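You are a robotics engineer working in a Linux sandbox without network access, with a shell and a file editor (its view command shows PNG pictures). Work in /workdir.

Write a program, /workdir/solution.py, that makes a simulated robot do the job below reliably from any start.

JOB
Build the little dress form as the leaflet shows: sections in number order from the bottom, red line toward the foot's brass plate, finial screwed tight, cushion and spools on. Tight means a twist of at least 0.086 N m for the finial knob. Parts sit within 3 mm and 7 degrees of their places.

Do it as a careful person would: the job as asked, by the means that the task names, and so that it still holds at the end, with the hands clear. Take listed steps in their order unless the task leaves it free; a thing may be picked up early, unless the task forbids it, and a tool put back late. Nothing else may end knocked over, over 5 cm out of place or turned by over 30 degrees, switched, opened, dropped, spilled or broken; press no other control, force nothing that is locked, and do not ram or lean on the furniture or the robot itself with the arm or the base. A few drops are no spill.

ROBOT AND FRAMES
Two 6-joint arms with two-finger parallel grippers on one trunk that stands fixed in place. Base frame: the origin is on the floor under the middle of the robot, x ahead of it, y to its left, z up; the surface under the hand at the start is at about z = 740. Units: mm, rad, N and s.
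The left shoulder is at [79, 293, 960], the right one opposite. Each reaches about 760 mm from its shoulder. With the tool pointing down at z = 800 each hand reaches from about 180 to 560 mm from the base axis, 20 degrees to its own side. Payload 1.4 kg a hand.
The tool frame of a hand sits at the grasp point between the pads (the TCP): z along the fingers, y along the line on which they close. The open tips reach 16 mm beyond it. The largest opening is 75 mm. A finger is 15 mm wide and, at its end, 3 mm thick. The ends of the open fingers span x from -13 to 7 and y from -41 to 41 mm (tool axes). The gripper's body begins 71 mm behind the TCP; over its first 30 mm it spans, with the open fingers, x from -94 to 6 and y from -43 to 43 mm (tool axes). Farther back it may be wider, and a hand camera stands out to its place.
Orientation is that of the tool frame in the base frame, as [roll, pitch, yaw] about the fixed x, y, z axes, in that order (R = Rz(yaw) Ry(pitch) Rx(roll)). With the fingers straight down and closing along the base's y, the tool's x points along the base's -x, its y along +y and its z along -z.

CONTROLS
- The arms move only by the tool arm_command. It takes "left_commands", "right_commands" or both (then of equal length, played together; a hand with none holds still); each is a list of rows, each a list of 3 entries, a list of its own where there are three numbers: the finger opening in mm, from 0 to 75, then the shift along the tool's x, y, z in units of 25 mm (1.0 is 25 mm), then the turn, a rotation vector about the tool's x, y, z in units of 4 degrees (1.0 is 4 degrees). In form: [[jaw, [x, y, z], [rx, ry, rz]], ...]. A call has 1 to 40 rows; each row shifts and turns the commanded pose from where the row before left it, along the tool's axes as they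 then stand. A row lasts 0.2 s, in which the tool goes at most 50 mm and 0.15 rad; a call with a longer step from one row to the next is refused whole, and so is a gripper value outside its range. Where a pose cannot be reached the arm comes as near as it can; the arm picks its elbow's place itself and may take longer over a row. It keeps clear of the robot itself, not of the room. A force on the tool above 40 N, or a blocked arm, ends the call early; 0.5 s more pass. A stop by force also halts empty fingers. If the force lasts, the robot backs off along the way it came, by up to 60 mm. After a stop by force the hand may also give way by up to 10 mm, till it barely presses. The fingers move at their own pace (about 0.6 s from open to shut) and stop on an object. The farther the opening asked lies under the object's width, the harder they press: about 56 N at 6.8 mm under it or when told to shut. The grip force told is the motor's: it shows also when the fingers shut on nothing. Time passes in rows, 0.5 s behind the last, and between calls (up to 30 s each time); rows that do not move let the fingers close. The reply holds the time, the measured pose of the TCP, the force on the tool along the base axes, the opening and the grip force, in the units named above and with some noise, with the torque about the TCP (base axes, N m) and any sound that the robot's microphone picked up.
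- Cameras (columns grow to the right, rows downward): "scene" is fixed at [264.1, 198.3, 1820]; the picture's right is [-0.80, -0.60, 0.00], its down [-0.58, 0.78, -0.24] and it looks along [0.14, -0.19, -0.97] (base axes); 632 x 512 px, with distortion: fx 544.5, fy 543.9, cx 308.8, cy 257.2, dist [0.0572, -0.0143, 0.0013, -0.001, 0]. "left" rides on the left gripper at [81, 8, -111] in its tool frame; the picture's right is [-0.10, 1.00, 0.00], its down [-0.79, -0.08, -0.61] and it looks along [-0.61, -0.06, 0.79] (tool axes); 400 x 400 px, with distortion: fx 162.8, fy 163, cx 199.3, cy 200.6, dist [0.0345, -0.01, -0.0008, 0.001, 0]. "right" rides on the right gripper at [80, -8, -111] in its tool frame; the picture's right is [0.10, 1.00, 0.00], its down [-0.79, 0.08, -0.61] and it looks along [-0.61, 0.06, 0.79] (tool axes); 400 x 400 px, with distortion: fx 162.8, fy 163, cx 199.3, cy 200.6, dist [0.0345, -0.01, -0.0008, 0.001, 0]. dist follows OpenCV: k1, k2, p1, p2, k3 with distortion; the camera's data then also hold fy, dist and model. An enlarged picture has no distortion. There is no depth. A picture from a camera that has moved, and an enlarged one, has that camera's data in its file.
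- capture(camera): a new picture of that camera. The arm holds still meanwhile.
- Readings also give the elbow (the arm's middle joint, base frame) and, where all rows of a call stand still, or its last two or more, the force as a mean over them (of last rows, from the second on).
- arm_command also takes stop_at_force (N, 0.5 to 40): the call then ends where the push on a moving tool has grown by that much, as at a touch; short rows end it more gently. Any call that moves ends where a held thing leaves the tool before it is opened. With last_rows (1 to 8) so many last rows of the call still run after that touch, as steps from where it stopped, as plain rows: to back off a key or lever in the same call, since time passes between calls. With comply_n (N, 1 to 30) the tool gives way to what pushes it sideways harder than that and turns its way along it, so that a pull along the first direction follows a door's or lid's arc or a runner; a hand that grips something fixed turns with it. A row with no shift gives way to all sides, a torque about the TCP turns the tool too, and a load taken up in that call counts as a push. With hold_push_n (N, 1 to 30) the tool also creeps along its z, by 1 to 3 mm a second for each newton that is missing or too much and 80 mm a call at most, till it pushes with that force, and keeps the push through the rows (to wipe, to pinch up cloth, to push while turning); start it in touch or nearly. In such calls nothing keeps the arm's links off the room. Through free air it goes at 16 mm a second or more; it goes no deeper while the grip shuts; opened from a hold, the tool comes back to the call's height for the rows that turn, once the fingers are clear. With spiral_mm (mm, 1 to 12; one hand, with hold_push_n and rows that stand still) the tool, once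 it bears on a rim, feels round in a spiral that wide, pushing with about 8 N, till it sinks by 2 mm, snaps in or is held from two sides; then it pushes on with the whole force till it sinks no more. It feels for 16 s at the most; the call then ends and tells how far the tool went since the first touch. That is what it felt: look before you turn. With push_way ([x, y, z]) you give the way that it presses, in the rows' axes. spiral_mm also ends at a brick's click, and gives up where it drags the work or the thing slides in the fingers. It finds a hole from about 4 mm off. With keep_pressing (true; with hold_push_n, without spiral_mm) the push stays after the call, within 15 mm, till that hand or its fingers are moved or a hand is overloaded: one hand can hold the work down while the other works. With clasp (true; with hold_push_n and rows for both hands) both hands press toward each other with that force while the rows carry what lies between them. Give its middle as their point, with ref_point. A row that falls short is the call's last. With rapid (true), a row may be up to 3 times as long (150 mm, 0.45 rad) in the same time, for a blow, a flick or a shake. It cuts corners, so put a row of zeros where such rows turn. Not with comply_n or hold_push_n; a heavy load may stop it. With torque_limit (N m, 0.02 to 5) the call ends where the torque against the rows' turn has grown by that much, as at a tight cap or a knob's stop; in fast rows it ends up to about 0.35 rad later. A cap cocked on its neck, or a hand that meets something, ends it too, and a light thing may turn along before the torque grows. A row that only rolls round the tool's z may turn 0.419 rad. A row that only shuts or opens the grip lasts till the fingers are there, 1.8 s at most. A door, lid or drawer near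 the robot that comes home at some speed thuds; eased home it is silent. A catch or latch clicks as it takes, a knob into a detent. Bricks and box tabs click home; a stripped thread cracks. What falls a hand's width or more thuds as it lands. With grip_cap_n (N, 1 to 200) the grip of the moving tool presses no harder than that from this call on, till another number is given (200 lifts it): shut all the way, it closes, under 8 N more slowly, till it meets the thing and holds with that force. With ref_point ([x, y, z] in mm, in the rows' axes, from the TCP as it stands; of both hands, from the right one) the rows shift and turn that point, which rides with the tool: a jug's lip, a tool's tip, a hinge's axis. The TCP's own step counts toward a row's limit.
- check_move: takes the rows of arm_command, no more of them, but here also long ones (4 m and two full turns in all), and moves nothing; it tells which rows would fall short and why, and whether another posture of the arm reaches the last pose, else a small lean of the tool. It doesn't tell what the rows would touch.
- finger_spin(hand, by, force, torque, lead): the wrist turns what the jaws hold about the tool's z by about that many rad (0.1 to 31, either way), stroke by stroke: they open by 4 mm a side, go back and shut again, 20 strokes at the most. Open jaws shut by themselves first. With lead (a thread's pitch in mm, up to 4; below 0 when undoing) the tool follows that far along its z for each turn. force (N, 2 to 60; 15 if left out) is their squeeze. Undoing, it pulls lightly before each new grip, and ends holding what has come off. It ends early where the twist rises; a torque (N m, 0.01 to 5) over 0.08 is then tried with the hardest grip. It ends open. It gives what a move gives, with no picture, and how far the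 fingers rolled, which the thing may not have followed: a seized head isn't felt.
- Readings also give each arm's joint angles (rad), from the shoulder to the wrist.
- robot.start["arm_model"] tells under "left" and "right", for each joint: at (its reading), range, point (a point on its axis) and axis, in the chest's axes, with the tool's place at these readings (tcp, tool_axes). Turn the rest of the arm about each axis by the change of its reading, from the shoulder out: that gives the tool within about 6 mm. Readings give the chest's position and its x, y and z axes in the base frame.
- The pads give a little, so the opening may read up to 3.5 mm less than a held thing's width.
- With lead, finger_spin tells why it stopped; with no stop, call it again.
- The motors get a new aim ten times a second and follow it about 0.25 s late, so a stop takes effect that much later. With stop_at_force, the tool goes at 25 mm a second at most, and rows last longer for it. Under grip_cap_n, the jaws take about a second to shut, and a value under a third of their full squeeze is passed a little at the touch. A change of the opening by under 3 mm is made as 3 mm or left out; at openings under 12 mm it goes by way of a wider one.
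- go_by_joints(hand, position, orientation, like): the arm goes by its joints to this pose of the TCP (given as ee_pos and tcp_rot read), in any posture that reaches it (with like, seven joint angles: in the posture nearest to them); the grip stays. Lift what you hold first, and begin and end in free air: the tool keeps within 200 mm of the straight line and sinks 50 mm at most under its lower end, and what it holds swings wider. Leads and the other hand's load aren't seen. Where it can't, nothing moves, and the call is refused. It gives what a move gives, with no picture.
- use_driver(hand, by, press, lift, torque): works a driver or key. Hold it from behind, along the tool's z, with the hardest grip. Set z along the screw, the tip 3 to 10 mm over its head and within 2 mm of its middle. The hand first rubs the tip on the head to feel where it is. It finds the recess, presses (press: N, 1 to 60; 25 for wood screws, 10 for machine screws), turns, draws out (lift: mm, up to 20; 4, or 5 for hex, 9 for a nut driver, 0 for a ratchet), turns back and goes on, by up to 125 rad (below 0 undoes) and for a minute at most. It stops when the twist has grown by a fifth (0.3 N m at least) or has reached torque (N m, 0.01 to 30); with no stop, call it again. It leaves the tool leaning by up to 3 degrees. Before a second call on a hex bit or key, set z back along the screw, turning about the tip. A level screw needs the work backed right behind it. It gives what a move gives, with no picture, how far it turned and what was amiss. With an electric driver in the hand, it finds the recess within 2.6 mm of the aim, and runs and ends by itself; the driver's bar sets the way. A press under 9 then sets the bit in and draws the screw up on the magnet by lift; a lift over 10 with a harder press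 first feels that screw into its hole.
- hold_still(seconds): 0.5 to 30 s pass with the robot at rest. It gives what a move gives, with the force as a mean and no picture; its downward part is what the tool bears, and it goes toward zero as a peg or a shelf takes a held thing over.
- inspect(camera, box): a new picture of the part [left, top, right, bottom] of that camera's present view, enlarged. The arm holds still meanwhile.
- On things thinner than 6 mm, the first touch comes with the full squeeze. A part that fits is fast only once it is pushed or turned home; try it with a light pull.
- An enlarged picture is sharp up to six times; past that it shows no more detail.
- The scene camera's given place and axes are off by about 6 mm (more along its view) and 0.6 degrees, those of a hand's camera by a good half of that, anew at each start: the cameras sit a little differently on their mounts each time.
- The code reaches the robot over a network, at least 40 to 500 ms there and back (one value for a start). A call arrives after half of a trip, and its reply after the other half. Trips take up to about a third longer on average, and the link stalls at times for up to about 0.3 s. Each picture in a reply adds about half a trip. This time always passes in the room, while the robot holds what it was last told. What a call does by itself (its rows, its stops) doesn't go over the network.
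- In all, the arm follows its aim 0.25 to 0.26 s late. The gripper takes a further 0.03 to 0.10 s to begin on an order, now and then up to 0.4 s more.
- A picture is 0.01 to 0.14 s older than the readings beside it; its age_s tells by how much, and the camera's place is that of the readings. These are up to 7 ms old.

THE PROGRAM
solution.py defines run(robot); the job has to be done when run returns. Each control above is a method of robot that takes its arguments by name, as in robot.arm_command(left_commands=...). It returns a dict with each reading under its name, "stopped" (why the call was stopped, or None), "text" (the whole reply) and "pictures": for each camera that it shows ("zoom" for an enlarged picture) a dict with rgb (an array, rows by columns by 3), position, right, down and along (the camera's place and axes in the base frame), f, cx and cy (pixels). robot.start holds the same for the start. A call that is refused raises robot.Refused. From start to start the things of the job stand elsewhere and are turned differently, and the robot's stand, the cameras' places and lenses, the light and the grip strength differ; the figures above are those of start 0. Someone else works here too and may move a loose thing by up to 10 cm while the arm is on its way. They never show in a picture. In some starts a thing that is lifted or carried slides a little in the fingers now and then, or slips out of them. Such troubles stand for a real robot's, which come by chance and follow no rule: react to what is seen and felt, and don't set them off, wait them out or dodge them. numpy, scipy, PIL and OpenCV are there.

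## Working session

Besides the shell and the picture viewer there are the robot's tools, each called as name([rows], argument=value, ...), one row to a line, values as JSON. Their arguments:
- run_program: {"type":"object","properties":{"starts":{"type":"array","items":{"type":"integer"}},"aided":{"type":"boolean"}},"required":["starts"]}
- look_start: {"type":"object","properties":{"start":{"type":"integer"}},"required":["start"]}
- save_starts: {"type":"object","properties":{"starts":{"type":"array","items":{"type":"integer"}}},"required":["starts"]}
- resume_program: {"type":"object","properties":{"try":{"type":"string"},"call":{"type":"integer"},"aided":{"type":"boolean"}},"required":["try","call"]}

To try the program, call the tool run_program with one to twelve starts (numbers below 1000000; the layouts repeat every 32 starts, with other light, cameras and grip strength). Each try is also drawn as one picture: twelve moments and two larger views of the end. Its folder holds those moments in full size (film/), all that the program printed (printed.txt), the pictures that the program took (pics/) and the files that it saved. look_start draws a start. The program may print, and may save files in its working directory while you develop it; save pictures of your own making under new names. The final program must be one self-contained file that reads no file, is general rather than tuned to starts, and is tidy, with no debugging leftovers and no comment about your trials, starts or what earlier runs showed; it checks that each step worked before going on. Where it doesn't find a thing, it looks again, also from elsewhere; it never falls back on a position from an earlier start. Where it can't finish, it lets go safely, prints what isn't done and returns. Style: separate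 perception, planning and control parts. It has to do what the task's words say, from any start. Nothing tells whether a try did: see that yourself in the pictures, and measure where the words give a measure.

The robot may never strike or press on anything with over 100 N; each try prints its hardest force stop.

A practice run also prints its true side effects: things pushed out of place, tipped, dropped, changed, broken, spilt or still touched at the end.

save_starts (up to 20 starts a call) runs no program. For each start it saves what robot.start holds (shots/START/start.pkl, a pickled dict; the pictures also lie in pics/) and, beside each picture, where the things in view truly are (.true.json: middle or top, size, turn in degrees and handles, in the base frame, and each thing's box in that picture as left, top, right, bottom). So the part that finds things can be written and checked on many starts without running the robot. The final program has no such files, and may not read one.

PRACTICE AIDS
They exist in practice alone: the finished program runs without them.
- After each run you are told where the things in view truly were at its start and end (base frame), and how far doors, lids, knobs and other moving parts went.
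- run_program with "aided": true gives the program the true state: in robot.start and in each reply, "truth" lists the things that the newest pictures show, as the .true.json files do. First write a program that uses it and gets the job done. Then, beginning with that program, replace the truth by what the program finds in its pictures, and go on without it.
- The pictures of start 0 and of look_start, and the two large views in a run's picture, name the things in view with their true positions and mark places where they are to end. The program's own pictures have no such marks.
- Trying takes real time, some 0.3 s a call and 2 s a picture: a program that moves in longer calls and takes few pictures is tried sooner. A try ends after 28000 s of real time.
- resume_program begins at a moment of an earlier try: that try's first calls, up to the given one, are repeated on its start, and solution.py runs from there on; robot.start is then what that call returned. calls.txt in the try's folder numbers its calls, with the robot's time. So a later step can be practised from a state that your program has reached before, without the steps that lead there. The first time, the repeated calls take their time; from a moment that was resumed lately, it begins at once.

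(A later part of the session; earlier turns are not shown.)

```bash
cd /workdir; cat src/f_planning.py
```

```text
from e_eyes import *

# ======================================================================================================
# Planning
# ======================================================================================================

# Each part in the leaflet's order: its place on the foot, and how far above that it starts to engage.
PLACES = {"foot": (shift(0, 0, 0), 0.0), "blue spool": (shift(-PIN, 0, 12), 34.4), "cushion": (shift(0, 0, 12), 20.0),
          "yellow spool": (shift(PIN, 0, 12), 34.4), "pole": (shift(0, 0, 14), 18.0),
          "hem board": (shift(0, 0, 94), 12.7),
          **{name: (shift(0, 0, 112 + SECTION * i), PEG) for i, name in enumerate(SECTIONS + ["shoulder"])},
          "neck": (shift(0, 0, 280), 25.8), "finial": (shift(0, 0, 298), 7.8)}
ORDER = list(PLACES)
TILTS = (0.1, 0.25, 0.38, 0.48, 0.58, 0.68, 0.76, 0.82, 0.87, 0.92, 0.97, 1.03, 1.1)
AZIMUTHS = np.arange(24) * math.tau / 24
HOVER = 45.0
# The middle of a wrist camera's housing, and how far that stands out sideways and downward.
CAMERA_BODY, CAMERA_RADIUS, CAMERA_DEPTH = (0, 0, -6), 21.0, 17.0

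Grasp = collections.namedtuple("Grasp", "hand width opening cost")
Move = collections.namedtuple("Move", "name way side grasp target cost")
Strokes = collections.namedtuple("Strokes", "side grasp first last")


def holds_of(name, firm):
    """Where a part can be pinched: x, height of the fingertips, directions (None: any) and a cost."""
    lengthwise, square_on = [0, math.pi], list(np.arange(4) * math.pi / 2)
    pegs = [(x, SHAPES[name].height - PEG + 1.2, None, 5 - r / 2) for x, r in PEGS]
    best, others = {
        "foot": ((0, 14.5, square_on, 0), []),
        "pole": ((0, 82.2, square_on, 1), [(0, 58, None, 0)]),
        "blue spool": ((0, 12, None, 0), [(0, 18, None, 0.5), (0, 24, None, 1.5)]),
        "yellow spool": ((0, 12, None, 0), [(0, 18, None, 0.5), (0, 24, None, 1.5)]),
        "cushion": ((0, 3, None, 0), [(0, 7, None, 1.5)]),
        "neck": ((0, 3, None, 0), [(0, 7, None, 0.5), (0, 11, None, 1.5)]),
        "finial": ((0, 2.8, None, 0), [(0, 14, None, 0.5)]),
        "hem board": ((0, 4, lengthwise, 0), pegs),
        "shoulder": ((0, 24, None, 0), [(0, 30, None, 1), (0, 37, None, 2)]),
    }.get(name, ((0, 3, lengthwise, 0), pegs))
    return [best] if firm else [best, *others]


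@functools.lru_cache(None)
def grasps_of(name, firm):
    """Hand poses in the frame of an upright part. Firm ones are good for building with, and for lifting the foot."""
    grasps, skin = [], SHAPES[name].skin
    for x, height, azimuths, cost in holds_of(name, firm):
        within = skin[(skin[:, 2] > height - 0.5) & (skin[:, 2] < height + 16)]
        if x or name == "foot":
            within = within[norm(within[:, :2] - [x, 0], axis=1) < 15]
        if name == "foot":
            within = np.pad(square(10), ((0, 0), (0, 1)))
        for azimuth in AZIMUTHS if azimuths is None else azimuths:
            across = (within - [x, 0, 0]) @ rz(azimuth)[:, 1]
            width, middle = np.ptp(across), (across.min() + across.max()) / 2
            shorts = [0.0] if firm or width < 25 or name == "pole" else [0.0, 0.12 * width, 0.22 * width]
            for tilt, short in itertools.product(TILTS[:4] if firm and name == "foot" else TILTS, shorts):
                if width < WIDEST - 7 and (not short or tilt > 0.7):
                    c, s = math.cos(tilt), math.sin(tilt)
                    offset = [-10 * s - c - short, middle, height + TIP * c + FINGER_FRONT * s]
                    grasps.append(Grasp(tool([x, 0, 0] + rz(azimuth) @ offset, azimuth, tilt), width,
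                                        min(width + 20, WIDEST), cost + 20 * short / width + 2 * abs(tilt - 0.4)))
    return [grasp for grasp in grasps if headroom(grasp.hand, grasp.opening, low=True) > 3]


def grasps_when_fallen(name, T):
    """Hand poses with level fingers, in the frame of a part that lies at a pose."""
    centre, grasps = carry(T, SHAPES[name].centre), []
    points = carry(T, SHAPES[name].skin) - centre
    axis = T[:3, 2] if abs(T[2, 2]) < 0.85 else T[:3, 0]
    for azimuth in math.atan2(axis[1], axis[0]) + AZIMUTHS[::2 if name in ROUND and T[2, 2] < -0.85 else 6]:
        along, across, _ = (points @ rz(azimuth)).T
        for x in np.ptp(along) * np.array([0, -0.2, 0.2]):
            within = across[abs(along - x) < 10]
            width, middle = np.ptp(within), (within.min() + within.max()) / 2
            for tilt, height in itertools.product((-0.7, -0.6, -0.45, -0.2, 0.1, 0.4, 0.6, 0.75, 0.88), (0, 4)):
                hand = tool(centre + rz(azimuth) @ [x, middle, height], azimuth, tilt) @ shift(-1, 0, -9)
                if width < WIDEST - 7 and headroom(shift(0, 0, -TABLE) @ hand, width + 20, low=True) > 3:
                    grasps.append(Grasp(inv(T) @ hand, width, min(width + 20, WIDEST), abs(x) / 12 + height / 4))
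    return grasps


def presses_of(name):
    """Poses of a shut hand, rolled on its side, with a fingertip just over the top of a low part."""
    top = {"cushion": 20.0, "neck": 18.0, "hem board": 18.0, **dict.fromkeys(SECTIONS, SECTION)}.get(name)
    ways = itertools.product(AZIMUTHS, (0, 6, -6, 11, -11), (0.9, 1.0, 1.1, 1.2), (1.57, -1.57))
    return [Grasp(tool(rz(azimuth) @ [21 if name == "cushion" else 5, aside, top + 3.2], azimuth, tilt)
                  @ pose(rz(roll), -UP * TIP), 0.0, 0.0, 5 + 3 * tilt + abs(aside) / 8)
            for azimuth, aside, tilt, roll in ways if top and abs(aside) < SHAPES[name].radius / 2.5]


def headroom(T, gap, low):
    """How far a hand, at one or many poses, stays above the plane z = 0. With low, the fingertips may touch it."""
    corners = [(x, y * (gap / 2 + w), z, 1) for x, w, z in ((7, 3, TIP), (-4.5, 3, TIP), (-94, 23, -53), (12, 23, -58))
               for y in (-1, 1)] + [MOUNT[side] @ [*CAMERA_BODY, 1] for side in SIDES]
    return (T[..., 2, :] @ np.array(corners).T + ([30 * low] * 4 + [0] * 4 + [-CAMERA_DEPTH] * 2)).min(-1)


def box_distance(*beyond):
    """Distance to a box, from how far points lie beyond it along each axis."""
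    beyond = np.array(beyond)
    return np.sqrt((np.maximum(beyond, 0) ** 2).sum(0)) + np.minimum(beyond.max(0), 0)


def rod_distance(points, a, b, radius):
    share = np.clip((points - a) @ (b - a) / ((b - a) @ (b - a)), 0, 1)
    return norm(points - a - share[:, None] * (b - a), axis=1) - radius


def finger_distance(points, gap):
    """Distance from points in the tool's frame to the fingers."""
    x, y, z = points.T
    levels, *faces = np.array(FINGER).T
    back, inner, outer = (np.interp(z, levels, face) for face in faces)
    y = abs(y) - gap / 2
    return box_distance(np.maximum(x - FINGER_FRONT, 0.74 * (back - x)), np.maximum(inner - y, y - outer),
                        np.maximum(z - TIP, levels[0] - z))


def body_distance(points, side, gap):
    """Distance from points in the tool's frame to the palm, the motor and the camera."""
    x, y, z = points.T
    palm = box_distance(abs(x + 42) - 52, abs(y) - max(45, gap / 2 + 24), abs(z + 80) - 22)
    motor = rod_distance(points, np.array([-44, 0, -101.0]), -HAND, 36)
    camera = carry(MOUNT[side], CAMERA_BODY)
    stalk = rod_distance(points, np.array([-20, 0, -135.0]), camera, 9)
    return np.min([palm, motor, stalk, norm(points - camera, axis=1) - CAMERA_RADIUS], 0)


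def own_body():
    """Points on the bench that the arms stand on, and on their columns."""
    across = np.arange(-520, 520, 9)
    bench = [(163, y, z) for y in across for z in range(760, 857, 9)] + [(x, y, 857) for y in across for x in range(64, 164, 9)]
    return np.vstack([bench] + [np.pad(disc(60), ((0, 0), (0, 1))) + shoulder + UP * z
                                for shoulder in SHOULDER.values() for z in range(-100, 50, 12)])


class Room:
    """The things to keep clear of, as points."""

    def __init__(self, belief, fixtures, things):
        self.belief = belief
        self.points = np.vstack([fixtures] + [carry(T, SHAPES[name].skin) for name, T in things])
        self.tall = self.points[self.points[:, 2] > TABLE + 70][::3]

    def clearance(self, side, q, gap, load=None, low=False):
        """The least distance from an arm and its load (name, pose in the hand) to anything.

        With low, the fingertips and the load may come down to the table.
        """
        T = self.belief.hand(side, q)
        offsets = self.points - carry(T, [0, 0, -70])
        points = carry(inv(T), self.points[np.einsum("ij,ij->i", offsets, offsets) < 190 ** 2])
        least = [60.0, headroom(shift(0, 0, -TABLE) @ T, gap, low)]
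        if len(points):
            least += [finger_distance(points, gap).min(), body_distance(points, side, gap).min() - 3]
        if load and not low:
            shape = SHAPES[load[0]]
            least.append(carry(T @ load[1], shape.vertices)[:, 2].min() - TABLE)
            if len(points):
                x, y, z = carry(inv(load[1]), points).T
                a, b, c = np.maximum(shape.high, -shape.low)
                rim = (np.hypot(x / a, y / b) - 1.05) * b
                least.append(box_distance(rim, np.maximum(z - c, -z)).min())
        if len(self.tall):
            _, _, elbow, wrist, knuckle, _ = chain(side, q)[1]
            least += [rod_distance(self.tall, a, b, 48).min() for a, b in ((elbow, wrist), (wrist, knuckle))]
        return min(least)

    def reaches(self, side, T, gap, rise):
        """The clearance on the way straight down to a tool pose from a height; below zero if out of reach."""
        least = 60.0
        for height in (0, rise, rise / 2):
            q, margin = self.belief.readings_for(side, shift(0, 0, height) @ T)
            if margin < 0.03:
                return -1.0
            least = min(least, self.clearance(side, q, gap, low=True), 4 + 60 * margin)
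            if least < 0:
                break
        return least

    def route(self, side, start, goal, gap, load=None):
        """Joint postures that lead from start to goal clear of everything, or None.

        The shortest way through a web of postures is checked leg by leg, and a blocked leg is taken out of the web.
        """
        random = np.random.default_rng(0)
        for wanted, strays in ((24, 0), (12, 20), (5, 40)):
            nodes = [start, goal] + [posture(side, bearing, 250, 1000, 0, 0.3) for bearing in (-0.5, 0.0, 0.5)]
            for end in (start, goal):
                T = forward(side, end)
                inward = (SHOULDER[side] - T[:3, 3]) * [1, 1, 0]
                steps = [inward * pull + UP * rise for pull in (0, 0.15, 0.35) for rise in (0, 35, 90, 160, 250)][1:]
                steps += list(random.normal(size=(strays, 3)) * 35 + 0.08 * inward + UP * 35)
                nodes += [q for q, margin in (joints(side, shift(*step) @ T) for step in steps) if margin > 0.05]
            room = np.array([self.clearance(side, q, gap, load) for q in nodes])
            marks = np.array([carry(forward(side, q), [(0, 0, 0), (80, 0, -110), (-90, 0, -60)]) for q in nodes])
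            lengths = norm(marks[:, None] - marks[None], axis=3).max(2)
            usable = (room > wanted) | (np.arange(len(nodes)) < 2)
            web = (lengths + 15) * np.outer(usable, usable)

            @functools.lru_cache(None)
            def free(a, b):
                shares = np.linspace(0, 1, int(lengths[a, b] / (6 + wanted / 2)) + 3)[1:-1]
                return all(self.clearance(side, nodes[a] + share * (nodes[b] - nodes[a]), gap, load)
                           >= min(wanted, room[a] - 2 + 0.15 * share * lengths[a, b],
                                  room[b] - 2 + 0.15 * (1 - share) * lengths[a, b])
                           for share in shares[np.argsort(abs(shares - 0.5))])

            while (onward := dijkstra(web, indices=1, return_predecessors=True)[1])[0] >= 0:
                way = [0]
                while way[-1] != 1:
                    way.append(onward[way[-1]])
                blocked = next(((a, b) for a, b in zip(way, way[1:]) if not free(a, b)), None)
                if blocked is None:
                    return [nodes[i] for i in way[1:]]
                web[blocked], web[blocked[::-1]] = 0, 0
        return None


def posture(side, bearing, distance, height, turn, tilt):
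    """Joints for a hand at a bearing and distance from its shoulder; the right arm mirrors the left."""
    sign = SIDES[side]
    position = SHOULDER[side] * [1, 1, 0] + rz(sign * bearing) @ [distance, 0, height]
    return joints(side, tool(position, sign * (bearing + turn), tilt))[0]


def crowding(clearance):
    """What it costs to work with little room."""
    return 12 / clearance if clearance > 3 else math.inf


class Planner:
    """Chooses the site for the form, and which hand takes a part how and where to."""

    def __init__(self, belief, top, fixtures):
        self.belief, self.fixtures = belief, np.vstack([fixtures, own_body()])
        self.free = cv2.distanceTransform(top.astype(np.uint8), cv2.DIST_L2, 5) * CELL
        sites = [standing(x, y, -math.pi / 2) for x in (345, 330, 360) for y in (0, -25, 25, -50, 50)]
        rim = np.pad(oval(100, 70), ((0, 0), (0, 1)))
        self.site = max(sites, key=lambda T: min(self.elbow_room(carry(T, rim)).min(), 20))

    def elbow_room(self, points):
        """How far points of the table are from its edges and from things that aren't parts."""
        cells = np.round((points[..., :2] - [MAP_X[0], MAP_Y[0]]) / CELL).astype(int)
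        cells = np.clip(cells, 0, np.array(self.free.shape) - 1)
        return self.free[cells[..., 0], cells[..., 1]]

    def room(self, *left_out, ghosts=()):
        """The room as believed, with ghosts of parts where they are to end."""
        things = [(name, T) for name, T in self.belief.poses.items()
                  if name not in left_out and name not in self.belief.holder]
        return Room(self.belief, self.fixtures, things + [(name, self.site @ PLACES[name][0]) for name in ghosts])

    def in_the_way(self, name):
        """Whether a part lies where the foot is to stand or where the hands work round it."""
        x, y, _ = carry(inv(self.site) @ self.belief.where(name), SHAPES[name].vertices).T
        return np.hypot(x / 112, y / 85).min() < (1.6 if name == "pole" else 1)

    def neighbours(self, name):
        """The parts that lie near a part or near the hand's way to it, nearest first."""
        now = self.belief.where(name)[:3, 3]
        inward = min(((shoulder - now) * [1, 1, 0] for shoulder in SHOULDER.values()), key=norm)
        gaps = {other: rod_distance(T[None, :3, 3], now, now + inward * 90 / norm(inward), SHAPES[other].radius)[0]
                for other, T in self.belief.poses.items() if other != name}
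        return sorted((other for other in gaps if gaps[other] < SHAPES[name].radius + 45), key=gaps.get)

    def places_on_form(self, name):
        """The poses, all alike, in which a part may end."""
        if name == "foot":
            return [(standing(*self.site[:2, 3], -math.pi / 2), 0.0), (standing(*self.site[:2, 3], math.pi / 2), 8.0)]
        turns = 24 if name in ROUND else 4 if name == "pole" else 1
        return [(self.site @ PLACES[name][0] @ pose(rz(math.tau * k / turns)), 0.0) for k in range(turns)]

    def places_inward(self, name, side):
        """Poses nearer to a shoulder to which a part can be slid without meeting anything."""
        shape, now = SHAPES[name], self.belief.where(name)
        inward = (SHOULDER[side] - now[:3, 3]) * [1, 1, 0]
        others, places = cKDTree(self.room(name).points[:, :2]), []
        for length, swing in itertools.product((90, 60, 35), (0, 0.4, -0.4, 0.8, -0.8)):
            step = rz(swing) @ inward * length / norm(inward)
            swept = np.vstack([carry(now, shape.vertices) + step * share for share in np.linspace(0.2, 1, 9)])
            if norm(inward) > 540 and others.query(swept[:, :2])[0].min() > 10 and self.elbow_room(swept).min() > 5:
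                places.append((shift(*step) @ now, abs(swing) + 60 / length))
        return places

    def places_on_table(self, name, side, away_from=None):
        """Free spots near a part, and turns there, from which it is easily taken for building."""
        shape, now = SHAPES[name], self.belief.where(name)
        spots = MAP_POINTS[::8, ::8].reshape(-1, 3)
        away = spots - SHOULDER[side]
        distance, bearing = norm(away[:, :2], axis=1), np.arctan2(away[:, 1], away[:, 0])
        others = self.room(name, ghosts=["foot"]).points
        others = cKDTree(others[others[:, 2] < TABLE + 60, :2])
        space = np.minimum(others.query(spots[:, :2], distance_upper_bound=200)[0], self.elbow_room(spots)) - shape.radius
        costs = (norm(spots - now[:3, 3], axis=1) / 250 + 45 / np.clip(space, 1, 60) + abs(distance - 380) / 200
                 + np.maximum(260 - norm(spots - self.site[:3, 3], axis=1), 0) / 25)
        if away_from:
            costs[norm(spots - self.belief.where(away_from)[:3, 3], axis=1) < 230] = math.inf
        costs[(space < 18) | (distance < 230) | (distance > 540) | (abs(bearing) > 0.8)] = math.inf
        building = SIDES[side] * math.pi / 2 + heading(self.site)
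        places = []
        for _ in range(10):
            best = costs.argmin()
            if costs[best] == math.inf:
                break
            for turn in np.arange(-9, 9) * math.pi / 9:
                awkward = 0 if name in ROUND or name == "pole" else min(abs(turn) ** 3 / 3, 4)
                places.append((standing(*spots[best, :2], bearing[best] + turn - building), costs[best] + awkward))
            costs[norm(spots - spots[best], axis=1) < 50] = math.inf
        return places

    def places_leaning(self, name, side):
        """Ways to put down a part that isn't upright; best are those from which it drops onto its underside."""
        shape, up = SHAPES[name], self.belief.where(name)[2, :3]
        now, rests = lean(self.belief.where(name)), []
        for azimuth in math.atan2(up[1], up[0]) + AZIMUTHS[::2 if now > 2.6 else 24]:
            for slant in (0.0, 0.25, 0.5, 0.75, 1.0, 1.15, 1.3, 1.5, 1.75, now):
                rest = shape.resting(ry(-slant) @ rz(-azimuth))
                corners = carry(rest, shape.vertices)
                rights = not slant or carry(rest, shape.centre)[0] > corners[corners[:, 2].argmin(), 0] + 2
                rests.append((rest, 5 * slant if rights else 14 + 3 * abs(slant - 1.4) + 10 * (slant > now - 1)))
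        return [(spot @ rest, 0.3 * cost + extra)
                for spot, cost in self.places_on_table(name, side)[:36] for rest, extra in rests]

    def choices(self, name, way, side, away_from):
        """The grasps, and the targets with their costs, for a way of moving a part."""
        if way == "fit":
            return grasps_of(name, True), self.places_on_form(name)
        if self.belief.fallen(name):
            return grasps_when_fallen(name, self.belief.where(name)), self.places_leaning(name, side) * (way == "lift")
        if way == "slide":
            return grasps_of(name, False) if name == "foot" else presses_of(name), self.places_inward(name, side)
        return grasps_of(name, False), [] if name == "foot" else self.places_on_table(name, side, away_from)

    def best_end(self, name, side, hand, width, fitting, targets, room, budget):
        """The cheapest of some targets for a part with a hand at a pose in its frame, and its cost."""
        rise = PLACES[name][1] + 14 if fitting and name != "foot" else 25
        ends, best = [], None
        heights = headroom(shift(0, 0, -TABLE) @ np.array([target for target, _ in targets]) @ hand, width + 12, True)
        for (target, cost), height in zip(targets, heights):
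            if height < 3 or cost > budget or len(ends) > 40:
                continue
            q, margin = joints(side, shift(0, 0, rise) @ target @ hand)
            if fitting and name == "finial":
                margin = min(margin, joints(side, target @ pose(rz(-1.2), UP * rise) @ hand)[1])
            if margin > 0.02:
                tight = joints(side, shift(0, 0, rise + 25) @ target @ hand)[1] < 0.05
                ends.append((cost + 0.15 * q[5] ** 2 + 0.3 / (margin + 0.1) + 1.5 * tight, target))
        for cost, target in sorted(ends, key=lambda end: end[0])[:12]:
            if cost + 0.2 > budget:
                break
            cost += crowding(room.reaches(side, target @ hand, width + 12, rise))
            if cost < budget:
                best, budget = target, cost
        return best, budget

    def plan(self, name, way, ghosts=(), shunned=(), away_from=None):
        """The best move to "fit" a part, or to "lift" or "slide" it to a handier spot; None if there is none."""
        now, skin = self.belief.where(name), SHAPES[name].skin
        room, best, best_cost = self.room(name, ghosts=ghosts), None, math.inf
        below = [ghost for ghost in ghosts if ORDER.index(ghost) < ORDER.index(name)]
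        goal_room = self.room(name, ghosts=below) if way == "fit" else room
        for side in SIDES:
            grasps, targets = self.choices(name, way, side, away_from)
            targets, options = sorted(targets, key=lambda target: target[1]), []
            for grasp in grasps if targets else []:
                q, margin = joints(side, shift(*(SHOULDER[side] - now[:3, 3]) * [0.02, 0.02, 0]) @ now @ grasp.hand)
                if margin > 0:
                    again = sum(side == other.side and norm(grasp.hand[:3, :3] - other.grasp.hand[:3, :3]) < 0.3
                                for other in shunned)
                    options.append((grasp.cost + 0.15 * q[5] ** 2 + 0.2 / (margin + 0.1) + 2 * again, grasp))
            for cost, grasp in sorted(options, key=lambda option: option[0]):
                if cost + targets[0][1] + 0.6 > best_cost:
                    break
                points = carry(inv(grasp.hand), skin)
                if min(finger_distance(points, grasp.opening).min() - 0.5,
                       body_distance(points, side, grasp.opening).min() - 5) < 0:
                    continue
                overreach = max(STRETCHED - 0.25 - self.belief.readings_for(side, now @ grasp.hand)[0][2], 0)
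                if overreach and way == "fit":
                    continue
                cost += 30 * overreach + crowding(room.reaches(side, now @ grasp.hand, grasp.opening, HOVER))
                if cost + targets[0][1] < best_cost:
                    target, extra = self.best_end(name, side, grasp.hand, grasp.width, way == "fit", targets,
                                                  goal_room, best_cost - cost)
                    if target is not None:
                        best, best_cost = Move(name, way, side, grasp, target, cost + extra), cost + extra
        note("plan", name, way, best and best.side, best_cost, best and math.acos(-(now @ best.grasp.hand)[2, 2]), best and lean(best.target))
        return best

    def spot_for_load(self, name, side, gap):
        """Where on the table to put a part as it now sits in a hand; None if nowhere."""
        targets = sorted(self.places_on_table(name, side) + self.places_leaning(name, side), key=lambda end: end[1])
        hand = inv(self.belief.poses[name])
        return self.best_end(name, side, hand, gap, False, targets, self.room(), math.inf)[0] if targets else None

    def plan_strokes(self, side):
        """A grasp of the finial on the form, and the azimuths from and to which a hand can turn it."""
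        centre = self.belief.where("finial")[:3, 3]
        bearing = math.atan2(*(centre - SHOULDER[side])[1::-1])
        options = []
        for grasp in grasps_of("finial", True):
            if abs(heading(grasp.hand @ pose(DOWN))) < 1e-3:
                poses = {swing: [pose(rz(bearing + sign * swing), centre + UP * rise) @ grasp.hand
                                 for sign in (1, 0, -1) for rise in (-6, 10)] for swing in (0.85, 0.7, 0.55, 0.4)}
                options += [(grasp.cost - 4 * swing, swing, grasp) for swing in poses
                            if all(self.belief.readings_for(side, T)[1] > 0.1 for T in poses[swing])]
        if not options:
            return None
        _, swing, grasp = min(options, key=lambda option: option[0])
        return Strokes(side, grasp, bearing + swing, bearing - swing)
```

```bash
cd /workdir; cat src/g_control.py src/h_handling.py
```

```text
from f_planning import *

# ======================================================================================================
# Control
# ======================================================================================================

# How far each joint trails its command, by friction, once it has moved.
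FRICTION = np.array([0.0045, 0.014, 0.007, 0.007, 0.0075, 0.0065])
# A swing of the joints that overcomes their friction and hardly shifts the tool.
SWING = np.array([0.005, 0.0135, -0.0105, 0.008, 0.008, 0.0065])
# What the command must add to the joints for the sag of an empty arm.
BIAS = np.array([0.0, -0.004, -0.001, -0.001, 0.0, 0.0])
# How hard the joints hold against a load, in N mm for each rad.
STIFFNESS = np.array([85e3, 85e3, 85e3, 10e3, 10e3, 10e3])


def paced(side, path, speed):
    """Postures, one to a row, along a chain of postures: easing in and out, at up to a speed in mm/s."""
    fine = np.vstack([np.linspace(a, b, 12, endpoint=False) for a, b in zip(path, path[1:])] + [path[-1]])
    poses = [forward(side, q) for q in fine]
    steps = np.array([twist(inv(A) @ B) for A, B in zip(poses, poses[1:])])
    lengths = np.max([norm(steps[:, :3], axis=1), 330 * norm(steps[:, 3:], axis=1),
                      280 * abs(np.diff(fine, axis=0)).max(1)], 0)
    way = np.concatenate([[0], np.cumsum(lengths + 1e-6)])
    ramp = 2 + int(speed / 80)
    count = int(way[-1] / (0.2 * speed)) + ramp
    pace = np.minimum((np.minimum(np.arange(count), np.arange(count)[::-1]) + 1) / ramp, 1)
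    marks = np.cumsum(pace) / pace.sum() * way[-1]
    return list(np.column_stack([np.interp(marks, way, angles) for angles in fine.T]))


class Arm:
    """Moves one arm along joint paths and keeps the belief up with its readings."""

    def __init__(self, robot, belief, side):
        self.robot, self.belief, self.side = robot, belief, side
        self.jaw, self.camera_offsets, self.bias, self.weight = WIDEST, [], BIAS, 0.0
        self.aim = self.read_joints(robot.start)
        self.take(robot.start)

    def read_joints(self, reply):
        q = np.delete(reply[f"{self.side}_joint angles"], 2) - np.array([0, 0, 1, 1, 1, 0]) * math.pi / 2
        return q * [-1, 1, 1, 1, -1, -1] if self.side == "left" else q

    def take(self, reply):
        self.q, self.gap = self.read_joints(reply), reply[f"{self.side}_finger_gap"]
        self.force, self.torque = (np.array(reply[f"{self.side}_{what}"]) for what in ("force", "torque"))
        self.stopped, self.fresh = reply["stopped"], True
        if f"{self.side} hand out of reach" in reply["text"]:
            self.stopped = "a pose is out of reach"
        if self.stopped:
            self.aim = self.q
        self.belief.read(self.side, self.q, self.aim - self.command(self.q))

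    def read_camera(self, camera):
        """A picture's camera pose is a finer reading than the joints', but for a fixed offset."""
        T = camera @ inv(MOUNT[self.side])
        if self.fresh:
            self.camera_offsets.append(T[:3, 3] - forward(self.side, self.q)[:3, 3])
        T[:3, 3] -= np.mean(self.camera_offsets, 0)
        self.q, self.fresh = joints(self.side, T)[0], False
        self.belief.read(self.side, self.q, self.aim - self.command(self.q))

    def command(self, q, push=0.0):
        """The aim at which the arm rests at joint readings, bearing its load and pressing down with a force."""
        T, points, axes = chain(self.side, q)
        return q + self.bias + (self.weight - push) * np.cross(axes, T[:3, 3] - points)[:, 2] / STIFFNESS

    def order(self, control, aim, **arguments):
        try:
            reply = control(**arguments)
        except self.robot.Refused as refusal:
            raise Setback(str(refusal)) from refusal
        self.aim = aim
        self.take(reply)

    def jump(self, q):
        """Goes by joints through free air; afterwards the robot's command is known exactly."""
        T = forward(self.side, q)
        self.order(self.robot.go_by_joints, q, hand=self.side, position=T[:3, 3].tolist(),
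                   orientation=Rotation.from_matrix(T[:3, :3]).as_euler("xyz").tolist())

    def play(self, aims, **options):
        """Plays one row for each aim."""
        for first in range(0, len(aims), 40):
            chunk = aims[first:first + 40]
            poses = [forward(self.side, q) for q in [self.aim, *chunk]]
            steps = [twist(inv(A) @ B) for A, B in zip(poses, poses[1:])]
            rows = [[float(self.jaw), (step[:3] / 25).tolist(), (step[3:] / math.radians(4)).tolist()]
                    for step in steps]
            self.order(self.robot.arm_command, chunk[-1], **{f"{self.side}_commands": rows}, **options)
            if self.stopped:
                raise Setback(self.stopped)

    def follow(self, postures, speed=200.0):
        """Goes through postures and comes to rest in the last."""
        self.bias = BIAS
        aims = [self.command(q) for q in postures]
        aims[-1] += np.sign(postures[-1] - [self.q, *postures][-2]) * FRICTION
        self.play(paced(self.side, [self.aim, *aims], speed) + [aims[-1]] * 2)
        self.jump(aims[-1])

    def line(self, T):
        """Joint readings along the straight way to a true tool pose."""
        now = self.belief.hand(self.side)
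        count = int(norm(T[:3, 3] - now[:3, 3]) / 15) + 1
        path = [self.belief.readings_for(self.side, blend(now, T, (k + 1) / count)) for k in range(count)]
        if path[-1][1] < 0:
            raise Setback("a pose is out of reach")
        return [q for q, _ in path]

    def glide(self, T, speed=60.0):
        """Takes the tool straight to a true pose, leading each joint by its friction or by the lead that it has."""
        path = self.line(T)
        way = np.clip((path[-1] - self.q) / 0.004, -1, 1)
        lead = way * np.clip(np.sign(way) * (self.aim - self.command(self.q)), FRICTION, 1.7 * FRICTION)
        self.play(paced(self.side, [self.aim, *(self.command(q) + lead for q in path)], speed))

    def trace(self, poses, speed=150.0, **options):
        """Takes the tool through true poses, leading each joint by its friction in the way that it then moves."""
        path = paced(self.side, [self.q] + [self.belief.readings_for(self.side, T)[0] for T in poses], speed)
        leads = np.clip(np.diff([self.q, *path], axis=0) / 0.002, -1, 1) * FRICTION
        self.play([self.command(q) + lead for q, lead in zip(path, leads)], **options)

    def miss(self, T):
        """How far the tool is short of a pose."""
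        return T[:3, 3] - self.belief.hand(self.side)[:3, 3]

    def ease(self, T, speed=60.0):
        """Goes straight to a pose and swings out there, which leaves the joints free of their friction."""
        path = self.line(T)
        aims = [self.command(q) for q in path]
        approach = paced(self.side, [self.aim, *aims], speed) if norm(self.miss(T)) > 4 else []
        swings = [aims[-1] + size * (-1) ** k * SWING for k, size in enumerate(np.linspace(1.9, 0.5, 8))]
        self.play(approach + [aim for aim in swings for _ in range(2)] + aims[-1:])
        self.bias = self.bias + 0.5 * np.clip(path[-1] - self.q, -0.03, 0.03)

    def settle(self, T, across, along, tries=3):
        """Eases to a pose till it is met sideways and in height."""
        for _ in range(tries):
            self.ease(T)
            miss = self.miss(T)
            note("settle", miss)
            if norm(miss[:2]) < across and abs(miss[2]) < along:
                break

    def hoist(self, T, weight):
        """Lifts a heavy load to a pose, and corrects the guess of its weight by how far the arm sags."""
        for share in (0.35, 0.7):
            self.weight = share * weight
            self.glide(self.belief.hand(self.side))
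        self.weight = weight
        for _ in range(4):
            self.glide(T)
            note("hoist", self.weight, self.miss(T), self.force)
            if abs(self.miss(T)[2]) < 5:
                break
            self.weight = float(np.clip(self.weight + self.miss(T)[2] / 5, 0, 15))

    def wiggle(self, poses, push):
        """Goes through poses with swinging joints, which keeps friction away, and at the last presses down."""
        path = [self.belief.readings_for(self.side, T)[0] for T in poses]
        aims = [self.command(q) for q in path] + [self.command(path[-1], push * min(k / 5, 1)) for k in range(8)]
        sizes = [1.9] * (len(aims) - 2) + [1.1, 0.0]
        self.play([aim + size * (-1) ** k * SWING for k, (aim, size) in enumerate(zip(aims, sizes)) for _ in range(2)])

    def relax(self):
        """Stays in place, neither pressing nor bearing anything."""
        self.weight, self.bias = 0.0, BIAS if self.weight else self.bias
        self.glide(self.belief.hand(self.side))

    def shut(self, force):
        self.jaw = 0.0
        self.play([self.aim] * 3, grip_cap_n=force)

    def open(self, jaw):
        self.jaw = min(jaw, WIDEST)
        self.pause()

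    def pause(self):
        self.play([self.aim] * 3)

    def steady(self):
        """A stretched arm swings on after a move; waits till it is still."""
        for _ in range(8 if self.fresh and self.q[2] < STRETCHED else 0):
            before = self.q
            self.pause()
            if abs(self.q - before).max() < 0.003:
                break
from g_control import *

# ======================================================================================================
# Skills: getting about, taking parts and putting them down
# ======================================================================================================

# Lookouts of the left arm, mirrored for the right: bearing and distance from the shoulder, height, turn, tilt.
LOOKOUTS = [(0.0, 310, 1000, 0.0, 0.05), (0.35, 400, 980, -0.9, 0.25), (0.3, 260, 990, -1.5, 0.05),
            (0.75, 270, 990, -0.3, 0.0), (0.35, 470, 980, 0.3, 0.3), (0.0, 450, 1000, 0.0, 0.3),
            (-0.25, 470, 940, 1.1, 0.35), (-0.6, 480, 990, 0.45, 0.42), (-0.8, 340, 980, -0.6, 0.1),
            (-0.8, 400, 950, -0.75, 0.4)]
PARKED = (0.6, 230, 1000, 0.0, 0.2)
# How far a part may shift and turn in the fingers.
IN_HAND = np.array([1.2, 0.7, 1.2, 0.03, 0.04, 0.02])
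# The same for a part on the form, between two looks.
ON_FORM = np.array([0.7, 0.7, 0.3, 0.006, 0.006, 0.01])
SQUEEZE, FULL_GRIP, FOOT_WEIGHT = 16.0, 200.0, 11.5


class Handling:
    """Works with one arm at a time, while the other is parked."""

    def __init__(self, robot):
        self.belief = Belief()
        self.arms = {side: Arm(robot, self.belief, side) for side in SIDES}
        self.eyes = {side: Eye(robot, self.belief, arm) for side, arm in self.arms.items()}
        self.planner, self.busy, self.built = None, None, []

    def load(self, side):
        return next((name for name, holder in self.belief.holder.items() if holder == side), None)

    def bulk(self, side):
        """The opening of a hand, and its load with the pose in it."""
        arm, name = self.arms[side], self.load(side)
        return max(arm.gap, arm.jaw), name and (name, self.belief.poses[name])

    def clearance(self, side, q):
        return self.planner.room().clearance(side, q, *self.bulk(side))

    def route(self, side, q):
        return self.planner.room().route(side, self.arms[side].q, q, *self.bulk(side))

    def travel(self, side, q):
        """Takes an arm through the room to a posture, after parking the other."""
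        if self.busy not in (None, side):
            self.park()
        self.busy, route = side, self.route(side, q)
        if route is None:
            raise Setback("there is no free way")
        self.arms[side].follow(route, 140 if self.load(side) else 200)

    def park(self):
        if self.busy:
            self.travel(self.busy, posture(self.busy, *PARKED))
            self.busy = None

    def hover(self, side, T, *heights):
        """Travels to the first of some heights above a tool pose that is in reach."""
        for height in heights:
            q, margin = self.belief.readings_for(side, shift(0, 0, height) @ T)
            if margin > 0.03:
                return self.travel(side, q)
        raise Setback("a pose is out of reach")

    def rise(self, side, height):
        """Lifts a hand straight up as far as it reaches, or else up and back."""
        now = self.belief.hand(side)
        for way, share in itertools.product((UP, 0.6 * (UP - now[:3, 2])), (1, 0.7, 0.45)):
            T = shift(*way * share * height) @ now
            if self.belief.readings_for(side, T)[1] > 0.02:
                return self.arms[side].glide(T)

    def survey(self):
        """Goes round all lookouts, high above the table: finds the parts, charts the rest, calibrates the arms."""
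        for side, arm in self.arms.items():
            arm.jump(posture(side, *PARKED))
        for side, arm in self.arms.items():
            for number, lookout in enumerate(LOOKOUTS):
                arm.follow([posture(side, *lookout)])
                if number < 2:
                    self.eyes[side].check_fingers()
                self.eyes[side].sweep()
            arm.follow([posture(side, *PARKED)])
        self.planner = Planner(self.belief, *chart_table(self.eyes.values(), self.belief))

    def look_round(self, side, *fixed):
        """Checks the loose parts in sight. What was built goes along when the foot is moved."""
        self.eyes[side].sweep([*fixed, *self.built[1:]])
        for name in self.built[1:]:
            if "foot" not in self.belief.poses:
                self.belief.forget(name)
            elif name not in self.belief.poses:
                self.belief.put_on(name, "foot", self.belief.where("foot") @ PLACES[name][0], ON_FORM * 2)

    def search(self):
        """Goes round the lookouts till no part is missing."""
        for eye in self.eyes.values():
            eye.tried.clear()
        for side in sorted(SIDES, key=lambda side: side != self.busy):
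            postures, self.arms[side].jaw = [posture(side, *lookout) for lookout in LOOKOUTS], WIDEST
            while postures:
                q = postures.pop(np.argmin([norm(q - self.arms[side].q) for q in postures]))
                if self.clearance(side, q) > 20 and self.route(side, q):
                    self.travel(side, q)
                    self.look_round(side)
                    if len(self.belief.poses) == len(SHAPES):
                        return
        raise Setback("can't find: " + ", ".join(name for name in ORDER if name not in self.belief.poses))

    def approach(self, move):
        """Brings the open hand over a part and makes sure of it and of its neighbours."""
        name, side = move.name, move.side
        self.arms[side].jaw = move.grasp.opening
        self.hover(side, self.belief.where(name) @ move.grasp.hand, HOVER + 15, HOVER, 25)
        if not self.eyes[side].confirm(name, IN_HAND if self.belief.on_foot(name) else on_table(1.5, 0.04)):
            self.belief.forget(name)
            raise Setback(f"the {name} isn't where it was")
        self.look_round(side, name)

    def grip(self, move):
        """Brings the fingers round a part, by sight, and closes them."""
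        name, side, grasp = move.name, move.side, move.grasp
        arm, eye, belief = self.arms[side], self.eyes[side], self.belief
        T = belief.where(name) @ grasp.hand
        if self.planner.room(name).reaches(side, T, grasp.opening, HOVER) < 1.5:
            raise Setback(f"there is no room to take the {name}")
        arm.settle(shift(0, 0, 22) @ T, 2.0, 4.0, 2)
        arm.glide(T)
        if not eye.confirm(name, on_table(0.7, 0.015)):
            raise Setback(f"the {name} isn't between the fingers")
        T = belief.where(name) @ grasp.hand
        note("at", arm.miss(T))
        for correct in (arm.glide, arm.glide, arm.ease, arm.glide):
            if norm(arm.miss(T) / [2.5, 2.5, 1.6]) > 1:
                correct(T)
                note("again", correct.__name__, arm.miss(T))
        held = inv(T) @ shift(*arm.miss(T)) @ belief.where(name)
        held[1, 3] = inv(grasp.hand)[1, 3]
        arm.shut(SQUEEZE if grasp.width > 24 else FULL_GRIP)
        note("gripped", name, "gap", arm.gap, "width", grasp.width, "force", arm.force, "moved", arm.miss(T))
        if not 0.85 * grasp.width - 2 < arm.gap < 1.05 * grasp.width + 2.5:
            raise Setback(f"the fingers didn't close on the {name}")
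        belief.put(name, held, IN_HAND, side)

    def pick(self, move):
        name, side = move.name, move.side
        self.grip(move)
        if name == "foot":
            self.arms[side].hoist(shift(0, 0, 22) @ self.belief.hand(side), FOOT_WEIGHT)
        else:
            self.rise(side, 22 + self.belief.on_foot(name) * PLACES[name][1])
        self.check_load(side)
        note("lifted", name, "gap", self.arms[side].gap, "force", self.arms[side].force, "slid", twist(move.grasp.hand @ self.belief.poses[name]) * [1, 1, 1, 57, 57, 57])

    def slide(self, move):
        """Draws a part that lies too far out over the felt: the foot half lifted, others under a fingertip."""
        name, side, grasp = move.name, move.side, move.grasp
        arm, T = self.arms[side], self.belief.where(name) @ grasp.hand
        if grasp.width:
            self.grip(move)
        else:
            arm.settle(shift(0, 0, 14) @ T, 2.0, 3.0)
            arm.glide(T, 25)
            self.belief.put(name, inv(grasp.hand), IN_HAND, side)
        arm.weight = FOOT_WEIGHT / 2 if grasp.width else -2.5
        arm.glide(T, 25)
        arm.glide(move.target @ grasp.hand, 35)
        note("slid", arm.miss(move.target @ grasp.hand), arm.force)
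        self.release(side)

    def check_load(self, side):
        name = self.load(side)
        if self.arms[side].gap < 1.5 or not self.eyes[side].confirm(name, IN_HAND):
            raise Setback(f"the {name} isn't in the hand as it should be")

    def hand_for(self, name, target):
        """The tool pose that gives a held part a pose; a round part keeps its present turn."""
        if name in ROUND:
            target = target @ pose(rz(heading(inv(target) @ self.belief.where(name))))
        return target @ inv(self.belief.poses[name])

    def let_go(self, side):
        arm = self.arms[side]
        if arm.weight:
            arm.relax()
        if arm.gap > 1.5:
            arm.open(arm.gap + 14)

    def set_down(self, side, target):
        arm, belief, name = self.arms[side], self.belief, self.load(side)
        self.hover(side, target @ inv(belief.poses[name]), 25, 15)
        self.look_round(side)
        self.check_load(side)
        T = self.hand_for(name, target)
        if self.planner.room().reaches(side, T, arm.gap + 12, 15) < 1.5:
            raise Setback(f"there is no room to put the {name} down")
        arm.settle(shift(0, 0, 12) @ T, 4.0, 2.5, 3)
        for depth in (1.5, 3.5, 6.0):
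            arm.glide(shift(0, 0, -depth) @ T, 30)
            if arm.miss(T)[2] > -1.0:
                break
        note("down", arm.miss(T), arm.force)
        self.release(side)

    def release(self, side):
        """Leaves a held part on the table, and sees how it has come to rest."""
        belief, name = self.belief, self.load(side)
        now = belief.where(name)
        self.let_go(side)
        belief.put(name, standing(*now[:2, 3], heading(now)), on_table(1, 0.02))
        self.rise(side, HOVER)
        if lean(now) > 0.15 or not self.eyes[side].confirm(name, on_table(2, 0.04)):
            belief.forget(name)
            self.look_round(side)

    def lose(self, name):
        self.belief.forget(name)

    def recover(self):
        """After a setback: gets the working hand clear and empty, and looks afresh."""
        side = self.busy
        if side is None:
            return
        arm, name = self.arms[side], self.load(side)
        arm.pause()
        if name and arm.gap < 1.5:
            note("DROPPED", name)
            self.lose(name)
            name = None
        if name is None and arm.jaw == 0:
            self.let_go(side)
        if self.clearance(side, arm.q) < 40:
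            self.rise(side, HOVER)
        self.look_round(side)
        if name is None:
            return
        self.eyes[side].confirm(name, IN_HAND * 2)
        target = self.planner.spot_for_load(name, side, arm.gap)
        if target is None:
            return self.unload(side)
        self.set_down(side, target)

    def unload(self, side):
        """The last resort: lowers a load straight down till it all but touches something, and lets go."""
        now = self.belief.hand(side)
        poses = [shift(0, 0, -depth) @ now for depth in range(0, 400, 2)]
        free = list(itertools.takewhile(lambda T: self.belief.readings_for(side, T)[1] > 0.01
                                        and self.clearance(side, self.belief.readings_for(side, T)[0]) > 1, poses))
        if free:
            self.arms[side].glide(free[-1], 40)
        self.let_go(side)
        self.belief.forget(self.load(side))
        self.rise(side, HOVER)
```

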